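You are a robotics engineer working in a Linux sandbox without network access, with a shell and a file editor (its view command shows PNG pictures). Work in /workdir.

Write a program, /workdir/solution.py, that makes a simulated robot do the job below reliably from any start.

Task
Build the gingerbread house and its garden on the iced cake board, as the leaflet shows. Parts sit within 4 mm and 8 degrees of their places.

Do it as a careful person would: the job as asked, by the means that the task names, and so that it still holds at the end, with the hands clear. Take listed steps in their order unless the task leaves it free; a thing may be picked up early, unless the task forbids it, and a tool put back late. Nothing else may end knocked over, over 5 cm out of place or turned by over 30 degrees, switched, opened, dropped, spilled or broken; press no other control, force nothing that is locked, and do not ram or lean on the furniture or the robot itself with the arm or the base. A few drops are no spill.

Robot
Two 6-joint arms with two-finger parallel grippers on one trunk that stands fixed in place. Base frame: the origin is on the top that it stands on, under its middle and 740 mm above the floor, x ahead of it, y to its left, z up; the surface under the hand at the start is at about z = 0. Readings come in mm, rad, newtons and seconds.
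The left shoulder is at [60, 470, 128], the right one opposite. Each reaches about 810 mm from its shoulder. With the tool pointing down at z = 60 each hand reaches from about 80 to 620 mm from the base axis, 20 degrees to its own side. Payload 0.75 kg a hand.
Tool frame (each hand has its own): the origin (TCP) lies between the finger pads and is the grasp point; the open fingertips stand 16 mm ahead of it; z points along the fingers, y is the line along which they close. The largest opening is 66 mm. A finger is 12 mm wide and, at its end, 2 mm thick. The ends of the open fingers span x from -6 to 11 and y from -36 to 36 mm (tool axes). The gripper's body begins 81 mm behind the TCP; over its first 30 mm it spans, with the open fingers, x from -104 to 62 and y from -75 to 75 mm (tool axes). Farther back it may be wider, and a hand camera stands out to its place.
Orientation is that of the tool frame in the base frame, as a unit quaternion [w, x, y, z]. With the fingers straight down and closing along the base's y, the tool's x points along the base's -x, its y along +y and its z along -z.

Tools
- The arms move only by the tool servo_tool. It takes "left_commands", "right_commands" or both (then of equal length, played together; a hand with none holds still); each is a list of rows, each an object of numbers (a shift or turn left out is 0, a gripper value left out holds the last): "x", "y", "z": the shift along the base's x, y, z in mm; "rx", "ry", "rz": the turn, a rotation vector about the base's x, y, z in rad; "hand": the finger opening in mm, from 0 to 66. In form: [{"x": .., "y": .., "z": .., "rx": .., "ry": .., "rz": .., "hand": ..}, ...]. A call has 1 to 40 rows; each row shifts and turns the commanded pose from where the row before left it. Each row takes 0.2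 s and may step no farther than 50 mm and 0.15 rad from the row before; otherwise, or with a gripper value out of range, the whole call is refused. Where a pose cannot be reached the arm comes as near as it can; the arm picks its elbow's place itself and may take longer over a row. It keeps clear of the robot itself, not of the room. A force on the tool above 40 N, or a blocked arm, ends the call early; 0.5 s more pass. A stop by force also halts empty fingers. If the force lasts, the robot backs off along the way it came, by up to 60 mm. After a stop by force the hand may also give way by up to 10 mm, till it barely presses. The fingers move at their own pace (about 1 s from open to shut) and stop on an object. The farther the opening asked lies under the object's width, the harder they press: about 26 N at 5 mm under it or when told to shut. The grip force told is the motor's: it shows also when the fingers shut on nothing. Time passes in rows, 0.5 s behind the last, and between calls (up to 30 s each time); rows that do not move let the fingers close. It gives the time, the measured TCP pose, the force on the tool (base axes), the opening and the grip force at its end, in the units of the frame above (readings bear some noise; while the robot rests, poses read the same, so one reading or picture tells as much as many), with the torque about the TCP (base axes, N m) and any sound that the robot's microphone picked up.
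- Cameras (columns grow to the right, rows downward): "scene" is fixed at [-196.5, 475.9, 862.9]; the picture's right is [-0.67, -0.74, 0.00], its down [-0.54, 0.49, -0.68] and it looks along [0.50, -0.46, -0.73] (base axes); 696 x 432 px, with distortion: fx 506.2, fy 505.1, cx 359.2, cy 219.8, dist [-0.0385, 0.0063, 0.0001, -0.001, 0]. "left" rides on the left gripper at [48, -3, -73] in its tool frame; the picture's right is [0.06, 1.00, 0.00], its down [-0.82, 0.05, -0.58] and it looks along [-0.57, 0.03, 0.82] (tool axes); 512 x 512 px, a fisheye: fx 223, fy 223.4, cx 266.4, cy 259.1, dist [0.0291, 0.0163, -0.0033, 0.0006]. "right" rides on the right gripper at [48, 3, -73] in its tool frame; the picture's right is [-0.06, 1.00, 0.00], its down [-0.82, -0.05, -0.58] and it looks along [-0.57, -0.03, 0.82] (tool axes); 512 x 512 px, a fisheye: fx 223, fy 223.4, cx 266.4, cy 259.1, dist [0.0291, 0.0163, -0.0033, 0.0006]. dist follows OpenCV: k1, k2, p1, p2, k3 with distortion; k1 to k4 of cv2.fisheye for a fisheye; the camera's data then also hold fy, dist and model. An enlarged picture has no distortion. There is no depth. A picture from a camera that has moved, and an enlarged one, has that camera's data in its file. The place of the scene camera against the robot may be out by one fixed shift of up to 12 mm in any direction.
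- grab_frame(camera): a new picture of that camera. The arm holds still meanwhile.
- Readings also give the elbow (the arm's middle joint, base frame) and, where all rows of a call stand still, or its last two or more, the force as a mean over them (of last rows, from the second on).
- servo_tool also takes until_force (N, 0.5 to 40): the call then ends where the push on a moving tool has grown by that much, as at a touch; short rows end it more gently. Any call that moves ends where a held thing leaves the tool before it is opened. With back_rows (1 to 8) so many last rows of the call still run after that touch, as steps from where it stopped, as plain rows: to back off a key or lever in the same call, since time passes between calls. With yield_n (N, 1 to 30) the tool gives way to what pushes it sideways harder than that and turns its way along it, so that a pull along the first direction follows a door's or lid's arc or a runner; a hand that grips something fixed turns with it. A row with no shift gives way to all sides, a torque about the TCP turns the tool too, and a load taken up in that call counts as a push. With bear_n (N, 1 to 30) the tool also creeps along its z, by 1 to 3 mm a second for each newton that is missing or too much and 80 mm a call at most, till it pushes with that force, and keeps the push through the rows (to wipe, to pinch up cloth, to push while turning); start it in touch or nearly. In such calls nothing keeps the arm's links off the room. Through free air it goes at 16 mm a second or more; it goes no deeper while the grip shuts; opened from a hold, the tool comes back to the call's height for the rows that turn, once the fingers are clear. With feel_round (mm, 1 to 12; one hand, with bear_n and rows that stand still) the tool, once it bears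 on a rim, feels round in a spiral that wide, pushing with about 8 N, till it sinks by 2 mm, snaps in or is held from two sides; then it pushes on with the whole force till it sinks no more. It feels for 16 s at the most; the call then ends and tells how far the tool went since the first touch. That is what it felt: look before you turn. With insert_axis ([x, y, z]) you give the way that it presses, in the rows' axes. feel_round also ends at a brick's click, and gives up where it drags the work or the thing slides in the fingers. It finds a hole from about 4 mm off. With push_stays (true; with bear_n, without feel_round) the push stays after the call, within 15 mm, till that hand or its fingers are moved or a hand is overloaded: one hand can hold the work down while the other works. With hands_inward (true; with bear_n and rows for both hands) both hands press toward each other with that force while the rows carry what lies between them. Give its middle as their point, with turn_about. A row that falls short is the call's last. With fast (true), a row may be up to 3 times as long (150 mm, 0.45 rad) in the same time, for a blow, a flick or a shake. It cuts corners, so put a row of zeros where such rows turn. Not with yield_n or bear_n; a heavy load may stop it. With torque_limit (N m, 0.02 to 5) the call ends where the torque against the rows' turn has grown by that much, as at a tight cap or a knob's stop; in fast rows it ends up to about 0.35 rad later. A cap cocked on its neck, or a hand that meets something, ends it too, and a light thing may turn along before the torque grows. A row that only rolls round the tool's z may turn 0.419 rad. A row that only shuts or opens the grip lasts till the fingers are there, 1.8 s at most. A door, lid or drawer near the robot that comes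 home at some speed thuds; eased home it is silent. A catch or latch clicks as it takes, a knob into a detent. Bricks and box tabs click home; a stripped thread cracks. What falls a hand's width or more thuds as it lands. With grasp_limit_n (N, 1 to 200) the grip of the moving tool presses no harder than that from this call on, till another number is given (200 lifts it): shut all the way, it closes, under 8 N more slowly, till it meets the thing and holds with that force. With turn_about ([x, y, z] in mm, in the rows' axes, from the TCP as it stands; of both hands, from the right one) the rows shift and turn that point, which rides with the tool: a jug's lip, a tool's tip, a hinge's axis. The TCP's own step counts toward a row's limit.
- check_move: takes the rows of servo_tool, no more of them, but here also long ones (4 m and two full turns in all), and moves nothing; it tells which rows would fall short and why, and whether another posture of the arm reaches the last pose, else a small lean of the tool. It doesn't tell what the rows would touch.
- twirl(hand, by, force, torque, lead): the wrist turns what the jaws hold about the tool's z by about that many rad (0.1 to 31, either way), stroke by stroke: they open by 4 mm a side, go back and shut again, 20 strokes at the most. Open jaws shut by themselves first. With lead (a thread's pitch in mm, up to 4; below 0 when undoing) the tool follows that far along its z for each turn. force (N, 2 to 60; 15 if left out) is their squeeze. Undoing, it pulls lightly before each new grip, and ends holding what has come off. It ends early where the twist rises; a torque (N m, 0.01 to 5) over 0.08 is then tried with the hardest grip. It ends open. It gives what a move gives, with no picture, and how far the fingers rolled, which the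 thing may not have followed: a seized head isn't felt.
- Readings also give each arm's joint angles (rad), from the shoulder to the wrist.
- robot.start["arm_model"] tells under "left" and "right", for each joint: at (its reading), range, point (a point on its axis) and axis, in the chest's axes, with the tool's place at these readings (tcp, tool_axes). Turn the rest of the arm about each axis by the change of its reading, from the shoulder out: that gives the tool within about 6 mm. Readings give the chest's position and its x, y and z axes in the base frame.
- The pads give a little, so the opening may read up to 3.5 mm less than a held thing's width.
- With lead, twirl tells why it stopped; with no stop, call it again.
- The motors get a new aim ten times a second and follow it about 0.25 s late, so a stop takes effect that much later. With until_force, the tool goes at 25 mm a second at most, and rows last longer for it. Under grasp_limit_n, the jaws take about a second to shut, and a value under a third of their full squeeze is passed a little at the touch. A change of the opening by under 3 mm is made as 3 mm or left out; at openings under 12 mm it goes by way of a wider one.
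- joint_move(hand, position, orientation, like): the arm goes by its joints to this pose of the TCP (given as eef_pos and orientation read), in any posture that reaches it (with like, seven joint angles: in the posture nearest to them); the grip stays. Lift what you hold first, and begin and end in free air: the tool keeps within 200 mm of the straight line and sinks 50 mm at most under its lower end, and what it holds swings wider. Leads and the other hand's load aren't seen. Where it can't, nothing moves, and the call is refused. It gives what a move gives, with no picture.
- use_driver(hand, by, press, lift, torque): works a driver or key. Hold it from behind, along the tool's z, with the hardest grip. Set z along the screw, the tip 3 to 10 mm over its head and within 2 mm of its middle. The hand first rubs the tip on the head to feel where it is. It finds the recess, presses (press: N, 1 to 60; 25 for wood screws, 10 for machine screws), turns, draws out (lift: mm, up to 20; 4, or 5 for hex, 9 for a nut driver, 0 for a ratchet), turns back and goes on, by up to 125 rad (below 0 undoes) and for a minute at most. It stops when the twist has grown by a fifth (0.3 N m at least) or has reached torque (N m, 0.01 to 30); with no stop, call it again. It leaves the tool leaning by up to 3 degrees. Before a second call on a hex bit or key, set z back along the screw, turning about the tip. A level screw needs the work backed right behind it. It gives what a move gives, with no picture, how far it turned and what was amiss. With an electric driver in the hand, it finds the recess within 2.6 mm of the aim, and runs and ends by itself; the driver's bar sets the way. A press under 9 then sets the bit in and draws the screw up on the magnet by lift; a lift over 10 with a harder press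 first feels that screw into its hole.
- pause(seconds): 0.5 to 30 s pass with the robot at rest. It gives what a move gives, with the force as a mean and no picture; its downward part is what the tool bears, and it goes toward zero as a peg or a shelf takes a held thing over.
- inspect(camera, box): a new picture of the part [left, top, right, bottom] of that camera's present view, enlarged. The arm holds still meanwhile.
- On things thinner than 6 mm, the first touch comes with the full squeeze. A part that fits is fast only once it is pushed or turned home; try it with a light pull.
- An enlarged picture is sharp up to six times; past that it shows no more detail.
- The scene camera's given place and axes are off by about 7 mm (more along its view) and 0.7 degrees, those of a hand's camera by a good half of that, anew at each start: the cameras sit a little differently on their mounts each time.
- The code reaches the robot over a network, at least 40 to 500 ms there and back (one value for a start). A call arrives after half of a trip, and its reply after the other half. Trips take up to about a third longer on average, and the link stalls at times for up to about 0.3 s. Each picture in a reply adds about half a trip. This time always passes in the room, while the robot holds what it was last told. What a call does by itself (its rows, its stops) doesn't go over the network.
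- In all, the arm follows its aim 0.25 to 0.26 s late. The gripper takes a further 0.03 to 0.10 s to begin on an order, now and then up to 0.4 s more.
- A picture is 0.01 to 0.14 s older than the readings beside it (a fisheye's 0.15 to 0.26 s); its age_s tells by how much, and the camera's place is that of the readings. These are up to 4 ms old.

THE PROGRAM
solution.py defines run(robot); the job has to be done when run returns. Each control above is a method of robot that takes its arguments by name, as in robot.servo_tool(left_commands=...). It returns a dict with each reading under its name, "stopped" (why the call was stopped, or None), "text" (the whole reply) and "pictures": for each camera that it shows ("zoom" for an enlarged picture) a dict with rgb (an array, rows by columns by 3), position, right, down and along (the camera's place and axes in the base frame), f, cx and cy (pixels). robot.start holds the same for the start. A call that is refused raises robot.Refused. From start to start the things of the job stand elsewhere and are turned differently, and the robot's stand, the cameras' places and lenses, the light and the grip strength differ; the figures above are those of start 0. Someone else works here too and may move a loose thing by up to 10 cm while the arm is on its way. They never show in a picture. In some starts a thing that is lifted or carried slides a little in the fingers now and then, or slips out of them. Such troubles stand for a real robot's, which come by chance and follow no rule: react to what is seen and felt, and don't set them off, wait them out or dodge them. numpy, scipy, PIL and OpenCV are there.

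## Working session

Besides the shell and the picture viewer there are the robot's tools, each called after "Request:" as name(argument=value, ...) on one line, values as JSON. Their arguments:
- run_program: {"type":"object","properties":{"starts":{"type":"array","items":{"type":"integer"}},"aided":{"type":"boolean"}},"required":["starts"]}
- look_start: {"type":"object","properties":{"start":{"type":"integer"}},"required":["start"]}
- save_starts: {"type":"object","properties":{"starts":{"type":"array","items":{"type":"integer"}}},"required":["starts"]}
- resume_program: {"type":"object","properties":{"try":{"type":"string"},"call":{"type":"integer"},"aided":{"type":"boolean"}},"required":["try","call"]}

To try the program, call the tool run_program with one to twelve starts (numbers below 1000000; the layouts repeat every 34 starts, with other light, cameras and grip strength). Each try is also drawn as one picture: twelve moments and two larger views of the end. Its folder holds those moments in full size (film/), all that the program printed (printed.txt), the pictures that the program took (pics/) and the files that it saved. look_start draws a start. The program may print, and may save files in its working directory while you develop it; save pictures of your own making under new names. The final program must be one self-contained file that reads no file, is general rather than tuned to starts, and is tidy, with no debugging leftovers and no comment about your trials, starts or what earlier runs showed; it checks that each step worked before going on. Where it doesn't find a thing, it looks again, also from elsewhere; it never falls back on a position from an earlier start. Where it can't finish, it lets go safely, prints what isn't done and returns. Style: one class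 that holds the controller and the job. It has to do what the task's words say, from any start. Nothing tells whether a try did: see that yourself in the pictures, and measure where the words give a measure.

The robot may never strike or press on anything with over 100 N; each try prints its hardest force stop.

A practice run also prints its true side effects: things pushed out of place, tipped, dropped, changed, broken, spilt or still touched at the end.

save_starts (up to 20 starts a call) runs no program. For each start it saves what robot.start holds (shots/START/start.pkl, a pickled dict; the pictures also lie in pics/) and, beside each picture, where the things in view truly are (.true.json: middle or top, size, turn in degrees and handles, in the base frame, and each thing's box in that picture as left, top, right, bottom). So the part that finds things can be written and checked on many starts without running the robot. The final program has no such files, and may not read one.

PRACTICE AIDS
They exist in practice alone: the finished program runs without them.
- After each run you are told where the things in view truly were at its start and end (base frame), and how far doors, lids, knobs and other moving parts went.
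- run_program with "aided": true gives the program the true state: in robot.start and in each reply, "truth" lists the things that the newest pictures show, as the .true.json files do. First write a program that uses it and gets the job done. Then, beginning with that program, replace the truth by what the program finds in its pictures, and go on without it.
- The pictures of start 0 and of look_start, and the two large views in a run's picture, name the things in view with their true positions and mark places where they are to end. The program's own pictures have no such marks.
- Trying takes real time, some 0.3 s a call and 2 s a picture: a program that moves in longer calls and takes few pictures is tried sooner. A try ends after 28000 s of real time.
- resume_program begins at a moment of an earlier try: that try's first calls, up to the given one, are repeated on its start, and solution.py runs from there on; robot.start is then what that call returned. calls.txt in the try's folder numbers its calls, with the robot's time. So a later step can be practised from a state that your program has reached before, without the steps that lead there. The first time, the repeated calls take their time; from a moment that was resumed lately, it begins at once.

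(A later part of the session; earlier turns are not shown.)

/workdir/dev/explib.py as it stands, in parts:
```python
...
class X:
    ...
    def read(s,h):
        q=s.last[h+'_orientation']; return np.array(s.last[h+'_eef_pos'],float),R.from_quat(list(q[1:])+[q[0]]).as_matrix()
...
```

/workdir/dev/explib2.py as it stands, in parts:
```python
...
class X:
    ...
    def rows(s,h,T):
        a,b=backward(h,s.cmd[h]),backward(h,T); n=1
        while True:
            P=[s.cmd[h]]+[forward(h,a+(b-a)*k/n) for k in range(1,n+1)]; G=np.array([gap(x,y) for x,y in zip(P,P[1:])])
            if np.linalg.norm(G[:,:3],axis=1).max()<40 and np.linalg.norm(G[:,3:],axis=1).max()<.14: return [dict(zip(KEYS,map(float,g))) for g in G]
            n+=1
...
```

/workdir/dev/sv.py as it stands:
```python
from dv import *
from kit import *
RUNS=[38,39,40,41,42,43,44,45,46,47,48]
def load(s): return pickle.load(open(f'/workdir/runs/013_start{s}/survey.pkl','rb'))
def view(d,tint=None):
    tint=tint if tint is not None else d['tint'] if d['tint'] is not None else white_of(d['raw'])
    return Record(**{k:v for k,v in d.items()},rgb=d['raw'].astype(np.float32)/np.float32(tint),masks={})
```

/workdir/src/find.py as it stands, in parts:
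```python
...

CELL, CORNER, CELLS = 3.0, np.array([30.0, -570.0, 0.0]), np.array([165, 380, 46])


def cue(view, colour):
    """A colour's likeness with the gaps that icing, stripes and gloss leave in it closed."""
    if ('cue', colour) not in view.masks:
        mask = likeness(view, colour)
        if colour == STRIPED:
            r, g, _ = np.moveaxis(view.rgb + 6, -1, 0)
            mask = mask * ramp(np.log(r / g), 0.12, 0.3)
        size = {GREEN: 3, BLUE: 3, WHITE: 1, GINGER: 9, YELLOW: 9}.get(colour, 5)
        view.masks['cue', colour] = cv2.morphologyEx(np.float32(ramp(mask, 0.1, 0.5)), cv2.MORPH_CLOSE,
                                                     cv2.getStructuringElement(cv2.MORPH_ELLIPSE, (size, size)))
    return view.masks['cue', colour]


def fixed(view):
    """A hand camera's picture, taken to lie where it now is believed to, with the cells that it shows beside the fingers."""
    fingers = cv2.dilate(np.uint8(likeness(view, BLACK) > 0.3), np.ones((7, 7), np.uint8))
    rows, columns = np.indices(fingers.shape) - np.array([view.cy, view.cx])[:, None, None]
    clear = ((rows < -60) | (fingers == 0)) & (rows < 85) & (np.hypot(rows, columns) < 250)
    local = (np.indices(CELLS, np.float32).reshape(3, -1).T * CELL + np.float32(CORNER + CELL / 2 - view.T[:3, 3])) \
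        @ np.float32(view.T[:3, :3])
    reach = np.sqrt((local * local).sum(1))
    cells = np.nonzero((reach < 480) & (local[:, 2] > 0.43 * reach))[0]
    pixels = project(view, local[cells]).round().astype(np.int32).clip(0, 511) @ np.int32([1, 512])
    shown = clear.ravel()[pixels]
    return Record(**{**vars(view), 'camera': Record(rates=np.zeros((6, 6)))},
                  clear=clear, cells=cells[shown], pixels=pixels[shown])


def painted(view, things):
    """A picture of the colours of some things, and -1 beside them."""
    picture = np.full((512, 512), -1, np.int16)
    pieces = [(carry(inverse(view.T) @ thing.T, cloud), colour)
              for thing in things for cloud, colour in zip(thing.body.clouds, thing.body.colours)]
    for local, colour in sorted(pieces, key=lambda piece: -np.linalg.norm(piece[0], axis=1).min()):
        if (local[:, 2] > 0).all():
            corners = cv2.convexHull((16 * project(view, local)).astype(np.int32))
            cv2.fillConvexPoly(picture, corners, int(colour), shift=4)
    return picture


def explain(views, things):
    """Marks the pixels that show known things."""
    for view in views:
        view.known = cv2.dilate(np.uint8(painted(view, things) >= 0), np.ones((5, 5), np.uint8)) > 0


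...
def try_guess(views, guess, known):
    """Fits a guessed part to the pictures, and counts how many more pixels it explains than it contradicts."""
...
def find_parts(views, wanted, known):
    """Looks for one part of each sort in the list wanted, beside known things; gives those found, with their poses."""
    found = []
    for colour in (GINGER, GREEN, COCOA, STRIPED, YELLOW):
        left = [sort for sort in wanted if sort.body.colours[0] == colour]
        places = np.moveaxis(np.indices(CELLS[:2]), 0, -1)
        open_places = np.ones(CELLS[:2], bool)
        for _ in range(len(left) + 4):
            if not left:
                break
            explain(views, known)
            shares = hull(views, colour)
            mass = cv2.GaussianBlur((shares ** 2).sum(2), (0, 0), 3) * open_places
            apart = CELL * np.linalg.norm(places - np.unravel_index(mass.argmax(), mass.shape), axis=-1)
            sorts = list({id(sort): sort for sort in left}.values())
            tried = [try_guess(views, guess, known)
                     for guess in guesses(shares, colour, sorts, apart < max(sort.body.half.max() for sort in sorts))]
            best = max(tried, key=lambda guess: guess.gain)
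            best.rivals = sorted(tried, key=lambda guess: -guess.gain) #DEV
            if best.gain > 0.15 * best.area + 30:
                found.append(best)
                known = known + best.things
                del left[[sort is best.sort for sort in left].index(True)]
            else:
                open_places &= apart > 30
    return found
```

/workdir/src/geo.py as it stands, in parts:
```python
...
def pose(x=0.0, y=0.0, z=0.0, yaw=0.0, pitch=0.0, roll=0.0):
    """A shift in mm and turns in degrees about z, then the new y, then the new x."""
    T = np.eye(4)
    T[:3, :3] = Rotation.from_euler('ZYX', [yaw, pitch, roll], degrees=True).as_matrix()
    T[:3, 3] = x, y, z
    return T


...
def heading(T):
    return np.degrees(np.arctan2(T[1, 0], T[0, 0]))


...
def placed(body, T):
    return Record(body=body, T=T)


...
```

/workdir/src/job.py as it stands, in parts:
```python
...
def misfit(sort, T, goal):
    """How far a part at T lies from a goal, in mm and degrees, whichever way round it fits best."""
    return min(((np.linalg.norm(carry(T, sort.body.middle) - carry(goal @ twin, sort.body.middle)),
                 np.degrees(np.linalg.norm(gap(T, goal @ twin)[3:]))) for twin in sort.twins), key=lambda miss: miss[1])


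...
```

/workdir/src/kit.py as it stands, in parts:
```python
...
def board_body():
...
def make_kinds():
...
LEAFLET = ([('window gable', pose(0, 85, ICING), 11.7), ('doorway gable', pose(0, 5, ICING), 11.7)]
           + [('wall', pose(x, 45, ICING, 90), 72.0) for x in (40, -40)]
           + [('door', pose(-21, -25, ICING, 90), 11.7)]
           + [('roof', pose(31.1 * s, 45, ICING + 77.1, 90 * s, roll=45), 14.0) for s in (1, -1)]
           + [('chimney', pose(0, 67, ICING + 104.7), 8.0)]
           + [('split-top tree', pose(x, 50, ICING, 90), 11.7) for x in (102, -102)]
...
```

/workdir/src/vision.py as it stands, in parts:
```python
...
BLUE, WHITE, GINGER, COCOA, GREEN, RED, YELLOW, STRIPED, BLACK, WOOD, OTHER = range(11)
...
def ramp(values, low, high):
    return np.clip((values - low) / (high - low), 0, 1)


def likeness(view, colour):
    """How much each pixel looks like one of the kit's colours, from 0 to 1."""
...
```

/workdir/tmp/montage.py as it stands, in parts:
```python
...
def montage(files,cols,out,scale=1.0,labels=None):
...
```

```bash
cd /workdir/dev; cat dv.py masks.py; cat ../tmp/montage.py; python3 - <<'E'
from sv import *
D=load(38)
ims=[d['raw'][:,:,::-1] for d in D['right']]
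print(len(ims), [d['T'][:3,3].round() for d in D['right']])
ims=(ims+[ims[0]*0]*6)[:6]
cv2.imwrite('/workdir/tmp/a.png',np.vstack([np.hstack(ims[:3]),np.hstack(ims[3:6])]))
E
```

```text
import sys,os,json,glob,time,pickle
sys.path[:0]=['/workdir/src','/workdir/tmp','/workdir/dev']
from world import *
from montage import montage
np.set_printoptions(precision=2,suppress=True,linewidth=170)
def qpose(r,h):
    q=r[h+'_orientation']; return frame(r[h+'_eef_pos'],Rotation.from_quat(list(q[1:])+[q[0]]).as_matrix())
def logs(run): return pickle.load(open(f'/workdir/runs/{run}/log.pkl','rb'))
def draw(view,lines,s=2,edges=True):
    im=cv2.resize(view.raw[:,:,::-1],None,fx=s,fy=s,interpolation=cv2.INTER_CUBIC)
    for l in lines:
        if l.view is not view or not len(l.points): continue
        px,n=in_picture(l)
        for k,p in enumerate(px):
            ok=hasattr(l,'found') and l.found[k]
            q=tuple(np.round(((p+.5)*s-.5)*16).astype(int))
            if ok and edges: cv2.line(im,q,tuple(np.round(((l.targets[k]+.5)*s-.5)*16).astype(int)),(0,255,255),1,cv2.LINE_AA,4)
            cv2.circle(im,q,16,(0,200,0) if ok else (255,0,255),-1,cv2.LINE_AA,4)
    return im
def tint_of(pic):
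    im=pic['rgb'][40:230,130:400].reshape(-1,3).astype(float); s=im.min(1); ok=(im.max(1)<252)&(s>120)&(im.max(1)/(s+1)<1.25)
    m=np.median(im[ok],0); return m/m[1]
def rectified(v,T,xs,zs,s=4,grid=10,gain=1.0):
    """picture of plane y=0 of frame T; x right, z up"""
    X,Z=np.meshgrid(np.arange(int(xs[0]*s),int(xs[1]*s))/s+.5/s,(np.arange(zs[0]*s,zs[1]*s)/s+.5/s)[::-1])
    im=np.nan_to_num(sample(v.raw.astype(np.float32),project(v,carry(inverse(v.T)@T,np.stack([X,0*X,Z],-1)))))
    im=np.ascontiguousarray((255*(im/255)**(1/gain)).clip(0,255).astype(np.uint8)[:,:,::-1]); o=im.copy()
    for x in range(-(-xs[0]//grid)*grid,xs[1],grid):
        u=int((x-xs[0])*s); cv2.line(o,(u,0),(u,im.shape[0]),(255,255,0) if x else (0,255,255),1)
        if x%(2*grid)==0: cv2.putText(im,str(x),(u+1,10),0,.35,(0,0,255),1); cv2.putText(o,str(x),(u+1,10),0,.35,(0,0,255),1)
    for z in range(-(-zs[0]//grid)*grid,zs[1],grid):
        u=int((zs[1]-z)*s); cv2.line(o,(0,u),(im.shape[1],u),(255,255,0) if z else (0,255,255),1)
        if z%(2*grid)==0: cv2.putText(im,str(z),(0,u-2),0,.35,(0,0,255),1); cv2.putText(o,str(z),(0,u-2),0,.35,(0,0,255),1)
    return cv2.addWeighted(im,.7,o,.3,0)
def shapefit(make,P,names,b,pairs,scene,reaches=(6,4,3,2,2,2),prior=2.0,verbose=True):
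    """things have .kind; make(P)->{kind:body}; scene(view)->things"""
    n=len(b.P); m=len(names); x=np.zeros(n); Pi=np.linalg.inv(b.P); P0=dict(P)
    for reach in reaches:
        base=make(P); alts=[make({**P,k:P[k]+0.02}) for k in names]; maps={}
        for it in b.nodes:
            if getattr(it,'kind',None) in base: it.body=base[it.kind]
        for kind,B in base.items():
            offs=np.cumsum([0]+[len(c) for c in B.clouds])
            idx=[np.array([offs[o]+np.argmin(np.linalg.norm(B.clouds[o]-e[k],axis=1)) for e,o in zip(B.edges,B.owners)]) for k in (0,1)]
            maps[kind]=(B,idx,np.stack([(a[kind].corners-B.corners)/0.02 for a in alts],-1))
        lines=[find_edges(outline(v,t,scene(v),spacing=3),reach) for v,t in pairs]; scale=reach/4
        H=np.zeros((n+m,n+m)); g=np.zeros(n+m); H[:n,:n]=Pi; g[:n]=-Pi@x; H[n:,n:]=np.eye(m)/prior**2; g[n:]=-np.array([P[k]-P0[k] for k in names])/prior**2; res={}
        for l in lines:
            if not l.found.any(): continue
            v=l.view; N=l.normals[l.found]; pts=l.points[l.found]; W=carry(l.thing.T,pts); loc=carry(inverse(v.T),W)
            miss=((l.targets[l.found]-project(v,loc))*N).sum(1); pull=np.einsum('nk,nkj->nj',N,pixel_rates(v,W))
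            J=np.zeros((len(miss),n+m)); J[:,:n]=np.c_[pull,np.cross(W-l.thing.T[:3,3],pull)]@relative_rates(v,l.thing,l.thing.T[:3,3])
            kind=getattr(l.thing,'kind',None)
            if kind in maps:
                B,(ia,ib),D=maps[kind]; a,c=B.edges[:,0],B.edges[:,1]
                t=(((pts[:,None]-a)*(c-a)).sum(-1)/((c-a)**2).sum(-1)).clip(0,1); e=np.linalg.norm(a+t[...,None]*(c-a)-pts[:,None],axis=-1).argmin(1); t=t[np.arange(len(e)),e][:,None,None]
                J[:,n:]=np.einsum('nj,njm->nm',pull@l.thing.T[:3,:3],(1-t)*D[ia[e]]+t*D[ib[e]])
            res.setdefault(kind,[]).append((miss*np.linalg.norm(loc,axis=1)/v.f,len(l.found)))
            noise=0.6**2+(0.25*v.f/np.linalg.norm(loc,axis=1))**2; w=1/(1+miss**2/(scale**2+noise/3))**2/(noise+scale**2)
            H+=J.T@(J*w[:,None]); g+=J.T@(w*miss)
        st=np.linalg.solve(H,g); shift(b,st[:n]); x+=st[:n]; P={**P,**{k:P[k]+st[n+i] for i,k in enumerate(names)}}
    sd=np.sqrt(np.diag(np.linalg.inv(H)))[n:]
    if verbose:
        print({k:'%.2f/%.2f'%(np.median(np.abs(np.concatenate([r[0] for r in v]))),sum(len(r[0]) for r in v)/sum(r[1] for r in v)) for k,v in res.items()})
        print(' '.join('%s=%.2f(%.1f)'%(k,P[k],s) for k,s in zip(names,sd)))
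    return P,lines
from sv import *
def lab(v):
    im=np.zeros(v.rgb.shape,np.float32)
    for c,col in ((GINGER,(0,128,255)),(GREEN,(0,255,0)),(COCOA,(160,0,160)),(RED,(0,0,255)),(YELLOW,(0,255,255)),(BLUE,(255,100,0))):
        im+=likeness(v,c)[...,None]*col
    return im.clip(0,255).astype(np.uint8)
h=sys.argv[1]; k=int(sys.argv[2]); ims=[]
for s in RUNS[:12]:
    v=view(load(s)[h][k]); ims+=[v.raw[:280,60:460,::-1],lab(v)[:280,60:460]]
montage(ims,4,'/workdir/tmp/m.jpg',1.0)
import sys,cv2,numpy as np
def montage(files,cols,out,scale=1.0,labels=None):
    ims=[cv2.imread(f) if isinstance(f,str) else f for f in files]
    if scale!=1: ims=[cv2.resize(i,None,fx=scale,fy=scale,interpolation=cv2.INTER_AREA if scale<1 else cv2.INTER_CUBIC) for i in ims]
    h=max(i.shape[0] for i in ims);w=max(i.shape[1] for i in ims)
    rows=(len(ims)+cols-1)//cols
    M=np.zeros((rows*h,cols*w,3),np.uint8)
    for k,i in enumerate(ims):
        i=i.copy()
        if labels: cv2.putText(i,str(labels[k]),(4,16),0,0.55,(255,0,255),2)
        M[k//cols*h:k//cols*h+i.shape[0],k%cols*w:k%cols*w+i.shape[1]]=i
    cv2.imwrite(out,M)
if __name__=='__main__':
    out=sys.argv[1];cols=int(sys.argv[2]);sc=float(sys.argv[3]);fs=sys.argv[4:]
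    montage(fs,cols,out,sc,[f.split('/')[-1][:-4] for f in fs])
6 [array([ 286., -287.,  368.]), array([ 440., -292.,  276.]), array([ 366., -161.,  276.]), array([ 200., -136.,  317.]), array([ 200., -441.,  318.]), array([ 377., -442.,  318.])]
```

View /workdir/tmp/a.png

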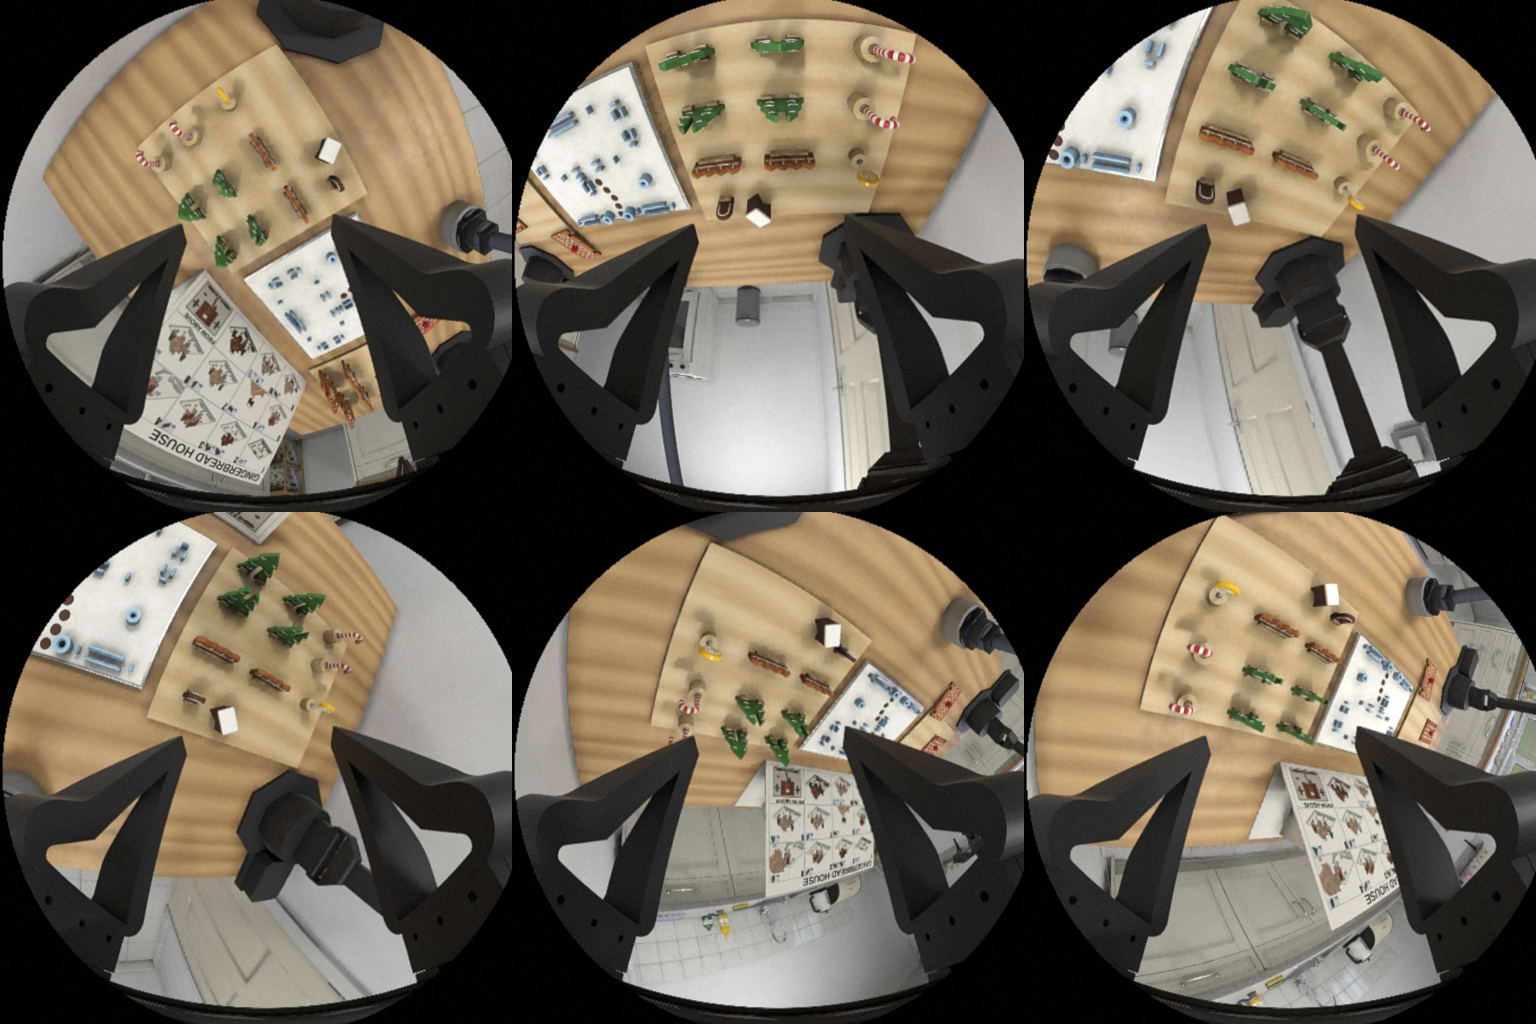

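```bash
cd /workdir/dev; cat > /tmp/cues.py <<'E'
import sys; sys.path.insert(0,'/workdir/dev')
from sv import *
from find import *
def lab(v):
    im=np.zeros(v.rgb.shape,np.float32)
    for c,col in ((GINGER,(0,128,255)),(GREEN,(0,255,0)),(COCOA,(255,0,160)),(STRIPED,(0,0,255)),(YELLOW,(0,255,255))):
        im+=cue(v,c)[...,None]*col
    return im.clip(0,255).astype(np.uint8)
ims=[]
for s in map(int,sys.argv[3:]):
    v=view(load(s)[sys.argv[1]][int(sys.argv[2])]); ims+=[v.raw[:260,100:440,::-1],lab(v)[:260,100:440]]
montage(ims,4,'/workdir/tmp/m.png',1.3)
E
python3 /tmp/cues.py right 1 38 39 40 41 46 47
```

```text
(no output)
```

View /workdir/tmp/m.png

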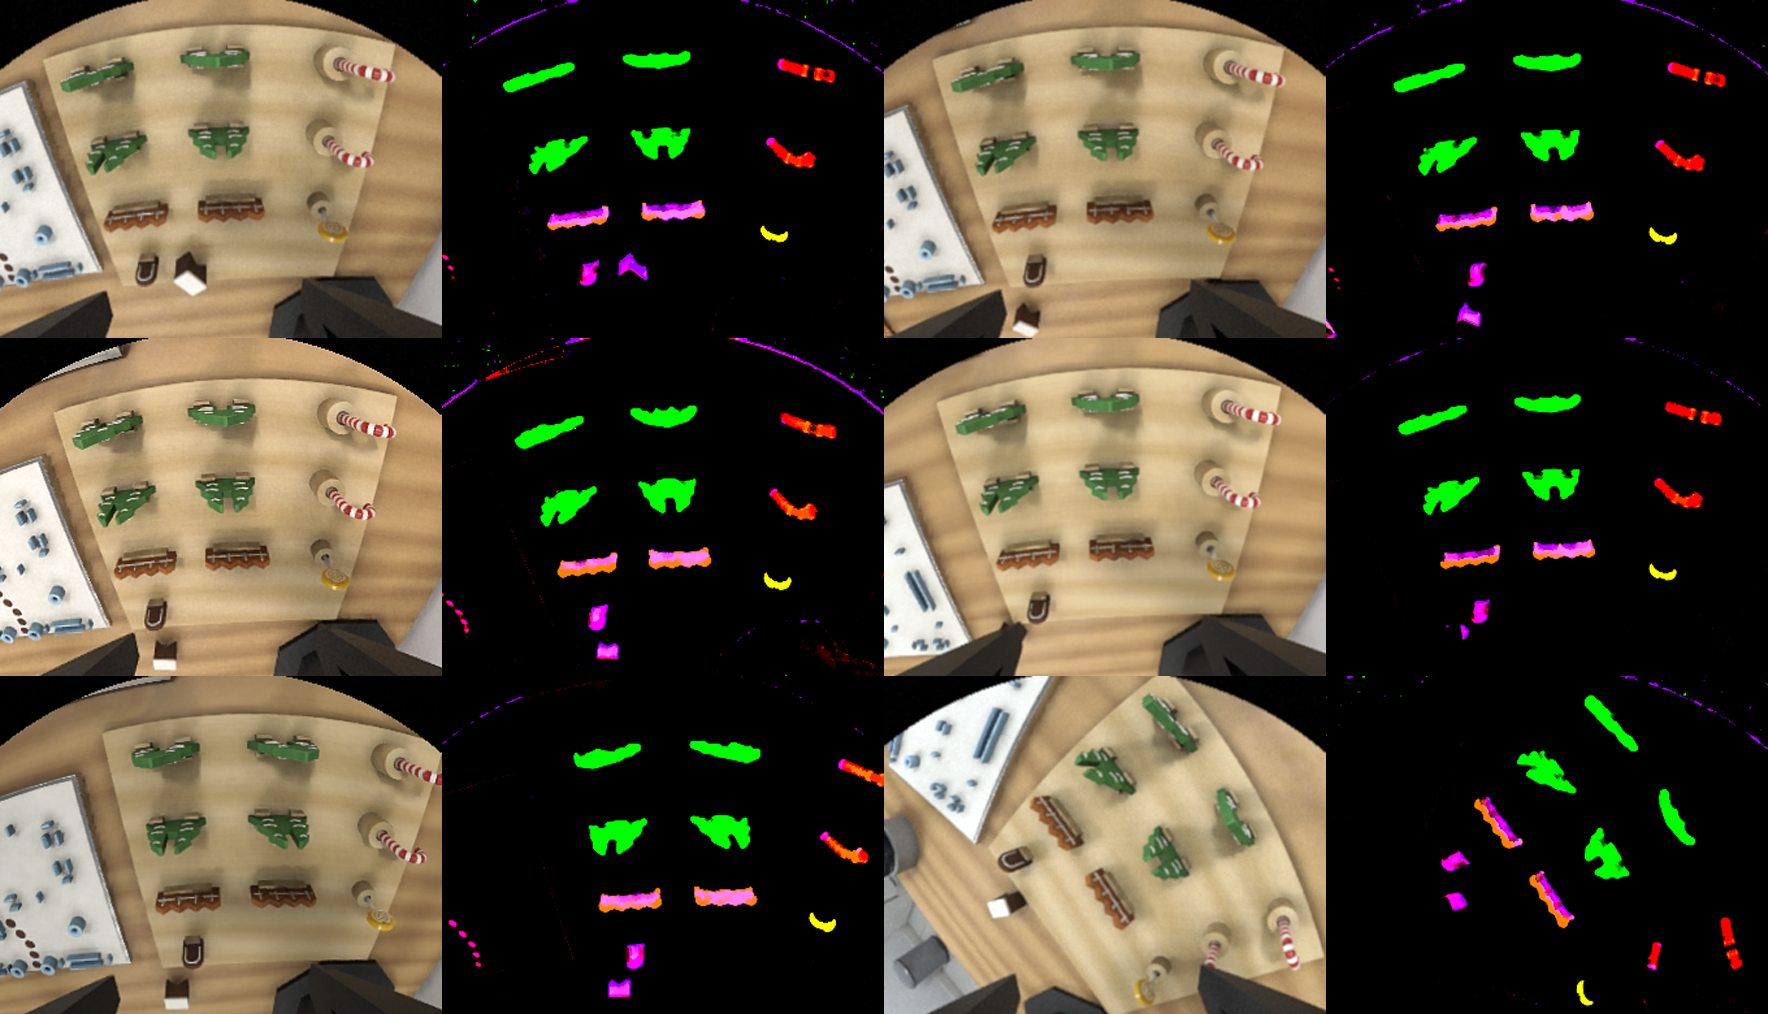

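```bash
cd /workdir/dev; sed -i 's|            best.rivals = sorted(tried, key=lambda guess: -guess.gain) #DEV|&\n            TRACE.append((colour, mass.max(), CORNER[:2] + CELL * np.array(np.unravel_index(mass.argmax(), mass.shape)), best)) #DEV|; s|^def cue(view, colour):|TRACE = [] #DEV\n\n\n&|' ../src/find.py
cat > findtest.py <<'E'
from sv import *
from find import *
from job import misfit
K=make_kinds(); nm={id(v):k for k,v in K.items()}; wanted=[K[n] for n,_,_ in LEAFLET]
for s in map(int,sys.argv[1:]):
    D=load(s); t=time.time(); V=[fixed(view(d)) for h in ('left','right') for d in D[h]]; del TRACE[:]
    F=find_parts(V,wanted,[placed(board_body(),D['board'])]); print('start',s,'%.1fs'%(time.time()-t),len(F))
    for c,mass,at,f in TRACE:
        n=nm[id(f.sort)]; m=min([misfit(f.sort,f.T,T) for k,T in D['parts'] if k==n] or [(0,0)],key=lambda m:m[0])
        print('  %s %.1f'%('+' if any(f is g for g in F) else '-',mass),at,'%-15s %.2f %5d %.2f'%(n,f.score,f.gain,f.gain/f.area),f.T[:3,3].round(),'up%.2f'%f.T[2,2],'miss %.1f %.0f'%m,'rival',[(nm[id(r.sort)],round(r.T[2,2]),round(heading(r.T)-heading(f.T)),round(float(r.gain/f.gain),2)) for r in f.rivals[1:3]])
E
python3 findtest.py 38 46 2>&1 | cut -c1-200
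```

```text
/workdir/dev/findtest.py:10: RuntimeWarning: invalid value encountered in scalar divide
  print('  %s %.1f'%('+' if any(f is g for g in F) else '-',mass),at,'%-15s %.2f %5d %.2f'%(n,f.score,f.gain,f.gain/f.area),f.T[:3,3].round(),'up%.2f'%f.T[2,2],'miss %.1f %.0f'%m,'rival',[(nm[id(r.sor
/workdir/dev/findtest.py:10: RuntimeWarning: divide by zero encountered in scalar divide
  print('  %s %.1f'%('+' if any(f is g for g in F) else '-',mass),at,'%-15s %.2f %5d %.2f'%(n,f.score,f.gain,f.gain/f.area),f.T[:3,3].round(),'up%.2f'%f.T[2,2],'miss %.1f %.0f'%m,'rival',[(nm[id(r.sor
start 38 36.4s 13
  + 17.6 [285. 363.] roof            0.67 10814 0.49 [277. 387.  10.] up1.00 miss 5.3 1 rival [('roof', 1, 179, 0.99), ('wall', 0, 180, 0.69)]
  + 15.6 [177. 225.] roof            0.64  9770 0.50 [145. 215.   5.] up1.00 miss 3.0 4 rival [('roof', 1, -179, 1.0), ('roof', 1, 104, 0.64)]
  + 8.9 [438. 267.] window gable    0.61  4879 0.41 [442. 246.   8.] up1.00 miss 4.4 2 rival [('doorway gable', 1, 1, 0.97), ('wall', 1, 0, 0.71)]
  + 8.8 [441. 360.] doorway gable   0.61  3697 0.39 [442. 393.   9.] up1.00 miss 5.2 1 rival [('wall', 1, 0, 0.61), ('fence', 0, -181, 0.15)]
  + 3.4 [375. 282.] wall            0.57  2271 0.28 [376. 248.   8.] up1.00 miss 4.6 1 rival [('fence', 1, -1, 0.46), ('fence', 0, -175, 0.11)]
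  + 3.3 [375. 354.] wall            0.52  1570 0.29 [377. 393.   8.] up1.00 miss 6.1 2 rival [('fence', 1, 3, 0.56), ('fence', 0, 8, 0.14)]
  - 1.0 [ 522. -144.] fence           0.02  -148 -0.25 [ 525. -150.   13.] up1.00 miss 247.1 13 rival [('fence', 1, 64, 1.27), ('fence', 0, -82, 3.99)]
  - 0.6 [285. 363.] fence           0.10     0 0.00 [305. 391.   8.] up1.00 miss 599.7 8 rival [('fence', 0, -184, nan), ('fence', 0, -270, nan)]
  - 0.5 [177. 225.] fence           0.08     0 0.00 [170. 227.  16.] up-0.06 miss 449.0 93 rival [('fence', 1, 4, -inf), ('fence', 0, -274, -inf)]
  - 0.4 [288. 393.] fence           0.10     0 0.00 [307. 402.   5.] up1.00 miss 610.8 10 rival [('fence', 0, -90, nan), ('fence', 0, -185, nan)]
  - 0.4 [ 285. -219.] fence           0.35  -113 -0.04 [ 286. -209.   10.] up1.00 miss 1.7 2 rival [('fence', 0, -193, 10.75), ('fence', 0, 8, 10.86)]
  - 0.4 [ 285. -312.] fence           0.35   -85 -0.03 [ 286. -302.   11.] up1.00 miss 1.3 2 rival [('fence', 1, -83, 11.24), ('fence', 0, 4, 13.82)]
  + 4.5 [ 426. -210.] pointed tree    0.77  1138 0.34 [ 428. -207.    9.] up1.00 miss 2.5 5 rival [('split-top tree', 1, 5, 0.93), ('split-top tree', 1, 85, 0.02)]
  + 4.2 [ 426. -300.] pointed tree    0.75  1072 0.33 [ 426. -296.    9.] up1.00 miss 1.8 3 rival [('split-top tree', 1, 1, 0.87), ('split-top tree', 0, 3, -0.4)]
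  + 3.8 [ 360. -207.] split-top tree  0.78  1042 0.35 [ 361. -205.   10.] up1.00 miss 1.0 1 rival [('split-top tree', 1, 83, -0.12), ('split-top tree', 0, 35, -0.56)]
  + 3.7 [ 360. -297.] split-top tree  0.76   998 0.33 [ 361. -295.    9.] up1.00 miss 1.8 4 rival [('split-top tree', 0, -43, -0.56), ('split-top tree', 0, -132, -0.58)]
  + 4.1 [ 522. -144.] chimney         0.09   284 0.44 [ 532. -122.   32.] up0.06 miss 0.0 0 rival [('chimney', 0, -73, 0.7), ('chimney', -1, -56, 0.58)]
  - 1.0 [ 285. -306.] door            0.46   113 0.07 [ 285. -308.    9.] up1.00 miss 125.0 6 rival [('door', 0, -103, -1.04), ('door', 0, 75, -1.28)]
  - 0.9 [ 285. -210.] door            0.42    87 0.05 [ 286. -212.    8.] up1.00 miss 70.7 5 rival [('door', 0, 94, -2.08), ('door', 0, -84, -2.49)]
  - 0.9 [ 213. -207.] door            0.49   102 0.06 [ 216. -205.    9.] up1.00 miss 1.2 15 rival [('door', 0, -28, -4.02), ('door', 0, -187, -4.26)]
Traceback (most recent call last):
  File "/workdir/dev/findtest.py", line 10, in <module>
    print('  %s %.1f'%('+' if any(f is g for g in F) else '-',mass),at,'%-15s %.2f %5d %.2f'%(n,f.score,f.gain,f.gain/f.area),f.T[:3,3].round(),'up%.2f'%f.T[2,2],'miss %.1f %.0f'%m,'rival',[(nm[id(r.s
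                                                                                                                                                                                                        
ZeroDivisionError: float division by zero
```

```bash
cd /workdir/dev; cat > /tmp/paint.py <<'E'
import sys; sys.path.insert(0,'/workdir/dev')
from sv import *
from find import *
K=make_kinds(); s=int(sys.argv[1]); D=load(s); V=[fixed(view(d)) for d in D['right']]; explain(V,[])
ims=[]
for name,T in (('fence',pose(286,-302,10,90)),('door',pose(215,-205,10,90)),('lollipop',pose(285,-394,10,90))):
    g=try_guess(V,Record(sort=K[name],T=T,holder=K[name].holder),[]); print(name,g.gain,g.area,g.T[:3,3],heading(g.T))
    r1=[];r2=[]
    for v in V:
        p=painted(v,g.things); c=K[name].body.colours[0]; ys,xs=np.nonzero(p==c); y,x=int(ys.mean()),int(xs.mean())
        f=lambda im:cv2.resize(np.ascontiguousarray(cv2.copyMakeBorder(im,30,30,30,30,0)[y:y+60,x:x+60]),None,fx=4,fy=4,interpolation=cv2.INTER_NEAREST)
        r1.append(f(v.raw[:,:,::-1])); r2.append(f(np.uint8(np.dstack([(p==c)*200,cue(v,c)*255,likeness(v,c)*255]))))
    ims+=r1+r2
montage(ims,len(V),'/workdir/tmp/m.png',1)
E
python3 /tmp/paint.py 38
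```

```text
fence -90.46113 3142 [ 285.96 -301.96   11.21] 89.97542832517236
door 75.15237 1631 [ 217.33 -203.76   10.37] 88.20508550904614
lollipop 174.50763 1692 [ 284.49 -394.33   13.67] 90.66989386993897
```

View /workdir/tmp/m.png

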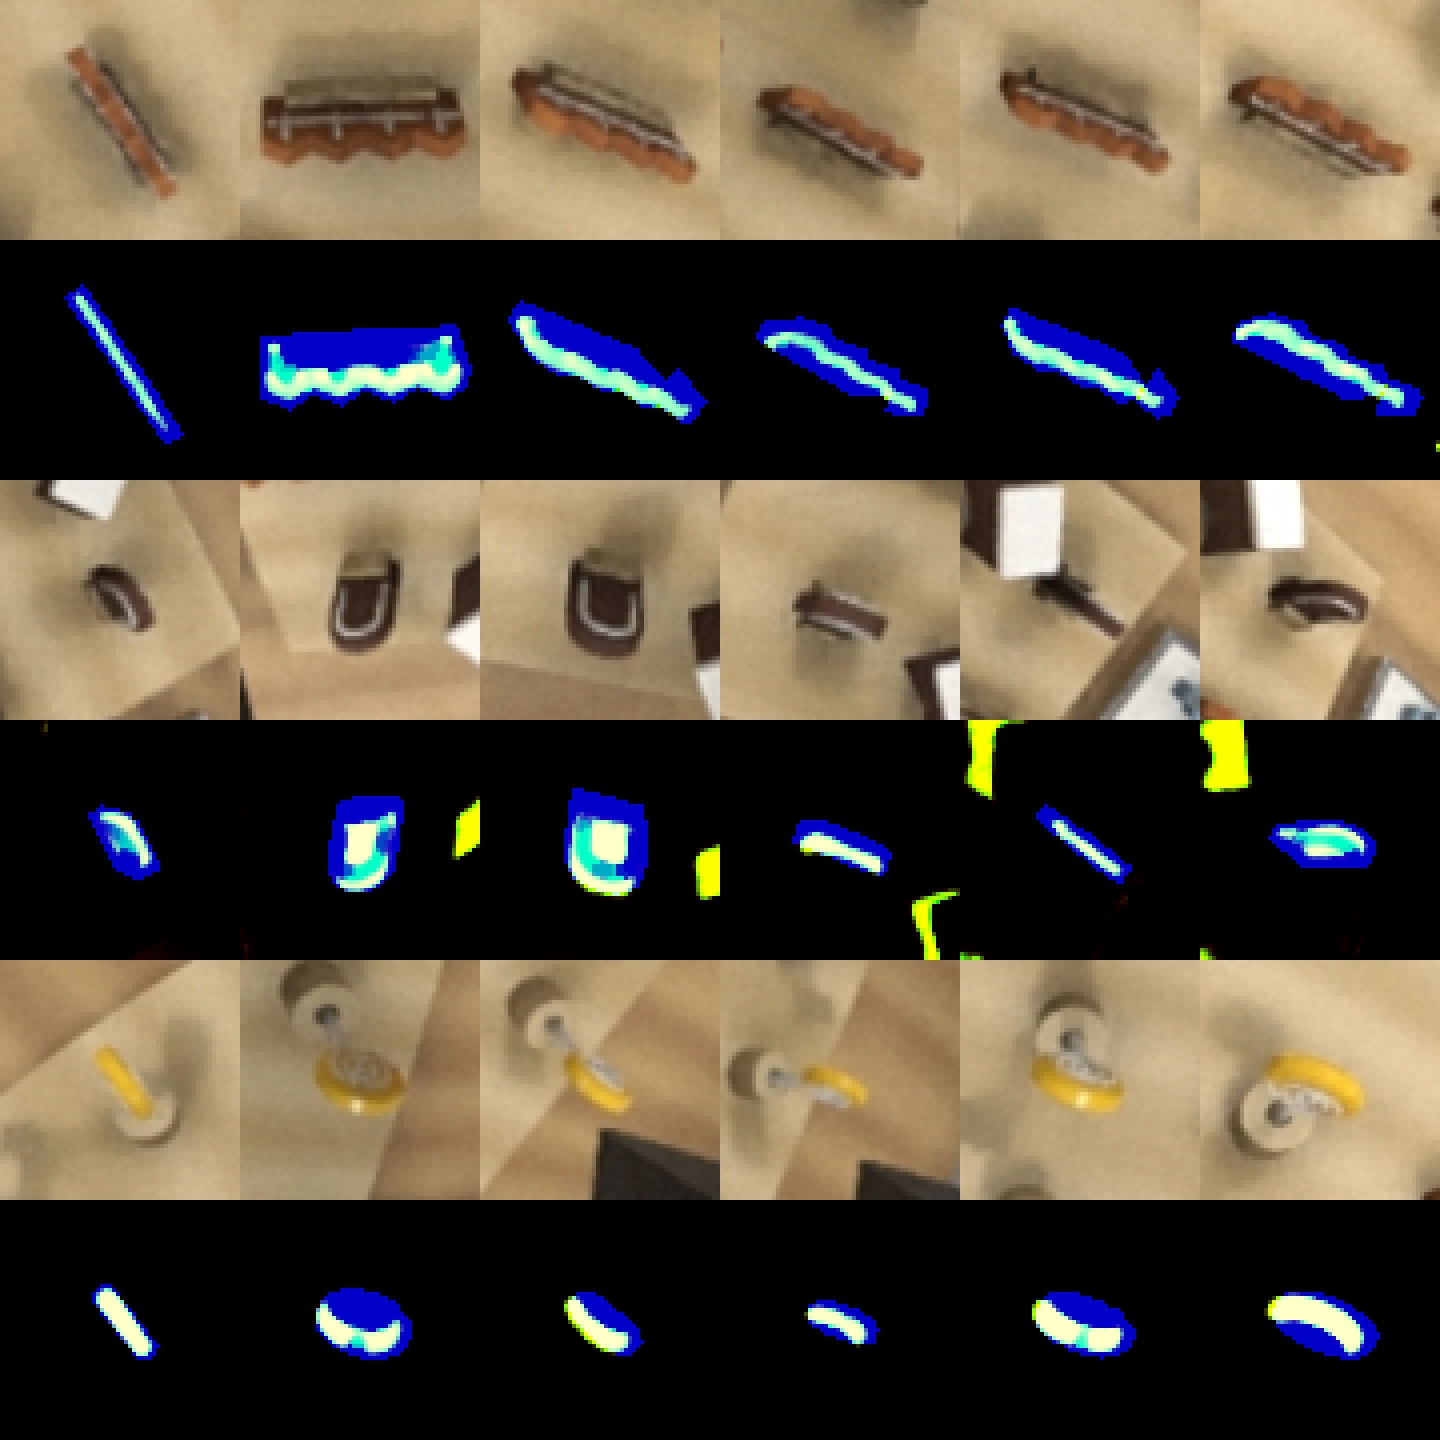

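```bash
cd /workdir/dev; python3 - <<'E'
from dv import *
R=pickle.load(open('/workdir/runs/011_start2/rows.pkl','rb'))
n=0
for name,k,r in R:
    if name=='inspect':
        p=r['pictures']['zoom']; n+=1
        if n<14: print(k,{a:(np.round(b,2) if not isinstance(b,str) else b) for a,b in p.items() if a in('f','fy','cx','cy','along','model','size','width')})
E
ls ../runs/011_start2 | head -30; python3 -c "
import cv2,glob
print({cv2.imread(f).shape for f in glob.glob('/workdir/runs/011_start2/v*.jpg')})"
```

```text
{'camera': 'left', 'box': [172, 163, 348, 340]} {'along': array([ 0.39, -0.14, -0.91]), 'f': np.float64(579.7), 'cx': np.float64(276.3), 'cy': np.float64(280.2)}
{'camera': 'left', 'box': [177, 164, 343, 330]} {'along': array([-0.42, -0.23, -0.88]), 'f': np.float64(620.5), 'cx': np.float64(277.3), 'cy': np.float64(296.1)}
{'camera': 'right', 'box': [185, 160, 364, 339]} {'along': array([ 0.38,  0.17, -0.91]), 'f': np.float64(567.6), 'cx': np.float64(230.1), 'cy': np.float64(286.1)}
{'camera': 'right', 'box': [189, 158, 367, 336]} {'along': array([-0.38,  0.28, -0.88]), 'f': np.float64(568.7), 'cx': np.float64(218.9), 'cy': np.float64(294.4)}
{'camera': 'left', 'box': [173, 83, 354, 264]} {'along': array([-0.  , -0.56, -0.83]), 'f': np.float64(480.0), 'cx': np.float64(265.1), 'cy': np.float64(499.8)}
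{'camera': 'left', 'box': [163, 78, 365, 281]} {'along': array([-0.01, -0.56, -0.83]), 'f': np.float64(417.3), 'cx': np.float64(263.0), 'cy': np.float64(464.0)}
{'camera': 'left', 'box': [153, 75, 374, 295]} {'along': array([ 0.04,  0.59, -0.81]), 'f': np.float64(371.6), 'cx': np.float64(263.9), 'cy': np.float64(437.3)}
{'camera': 'right', 'box': [194, 157, 355, 317]} {'along': array([-0.96,  0.29, -0.03]), 'f': np.float64(635.4), 'cx': np.float64(227.7), 'cy': np.float64(330.8)}
{'camera': 'left', 'box': [153, 75, 373, 295]} {'along': array([ 0.04,  0.59, -0.8 ]), 'f': np.float64(373.5), 'cx': np.float64(265.3), 'cy': np.float64(438.3)}
{'camera': 'right', 'box': [200, 158, 350, 308]} {'along': array([-0.96,  0.29, -0.03]), 'f': np.float64(686.7), 'cx': np.float64(224.2), 'cy': np.float64(349.8)}
{'camera': 'left', 'box': [177, 84, 358, 265]} {'along': array([ 0.04,  0.6 , -0.8 ]), 'f': np.float64(481.7), 'cx': np.float64(252.3), 'cy': np.float64(496.8)}
{'camera': 'right', 'box': [198, 152, 348, 302]} {'along': array([-0.96,  0.29, -0.03]), 'f': np.float64(681.6), 'cx': np.float64(231.5), 'cy': np.float64(370.6)}
{'camera': 'left', 'box': [172, 84, 352, 265]} {'along': array([ 0.  , -0.56, -0.83]), 'f': np.float64(482.7), 'cx': np.float64(269.9), 'cy': np.float64(498.2)}
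calls.txt
film
film.png
log.txt
pics
printed.txt
rows.pkl
solution.py
v0006l.jpg
v0008l.jpg
v0010l.jpg
v0013l.jpg
v0015l.jpg
v0018l.jpg
v0020l.jpg
v0024l.jpg
v0027l.jpg
v0030r.jpg
v0032r.jpg
v0034r.jpg
v0037r.jpg
v0039r.jpg
v0042r.jpg
v0044r.jpg
v0048r.jpg
v0051r.jpg
v0055l.jpg
v0058l.jpg
v0068l.jpg
v0068r.jpg
{(512, 512, 3)}
```

```bash
cd /workdir/dev; python3 - <<'E'
import re
p='/workdir/src/find.py'; s=open(p).read()
s=s.replace('''np.array([165, 380, 46])''','''np.array([150, 380, 46])''')
old=s[s.index('def cue('):s.index('def fixed(')]
new='''def cue(view, colour):
    """A colour's likeness with the gaps that icing, stripes and gloss leave in it closed, but not those that show wood."""
    if ('cue', colour) not in view.masks:
        r, g, b = np.moveaxis(view.rgb + 6, -1, 0)
        mask = np.float32(ramp(likeness(view, colour) * (ramp(np.log(r / g), 0.12, 0.3) if colour == STRIPED else 1), 0.1, 0.5))
        size = {BLUE: 3, WHITE: 1, GINGER: 9, YELLOW: 9}.get(colour, 5)
        closed = cv2.morphologyEx(mask, cv2.MORPH_CLOSE, cv2.getStructuringElement(cv2.MORPH_ELLIPSE, (size, size)))
        if colour in (GINGER, COCOA):
            closed = cv2.dilate(closed, np.ones((5, 5))) * ramp(cv2.blur(np.log(g * g / r / b), (2, 2)), 0.12, 0.02)
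        view.masks['cue', colour] = np.float32(np.maximum(mask, closed))
    return view.masks['cue', colour]


'''
s=s.replace(old,new)
s=s.replace("key=lambda piece: -np.linalg.norm(piece[0], axis=1).min()):","key=lambda piece: (piece[1] == OTHER, -np.linalg.norm(piece[0], axis=1).min())):")
open(p,'w').write(s)
E
python3 /tmp/paint.py 38; cp ../tmp/m.png ../tmp/m1.png
cat > /tmp/cues2.py <<'E'
import sys; sys.path.insert(0,'/workdir/dev')
from sv import *
from find import *
ims=[]
for s in map(int,sys.argv[3:]):
    v=view(load(s)[sys.argv[1]][int(sys.argv[2])]); r,g,b=np.moveaxis(v.rgb+6,-1,0); d=np.log(g*g/r/b)
    ims+=[v.raw[:260,100:440,::-1],np.uint8(np.dstack([cue(v,GINGER)*255]*3))[:260,100:440],cv2.applyColorMap(np.uint8(ramp(d,-.3,.3)*255),cv2.COLORMAP_JET)[:260,100:440]]
montage(ims,3,'/workdir/tmp/m.png',1.6)
E
python3 /tmp/cues2.py left 1 38 40 46
```

```text
fence 234.25328 964 [ 285.96 -301.96   11.21] 89.97542832517236
door 283.7775 781 [ 217.33 -203.76   10.37] 88.20508550904614
lollipop 118.32986 1282 [ 284.49 -394.33   13.67] 90.66989386993897
```

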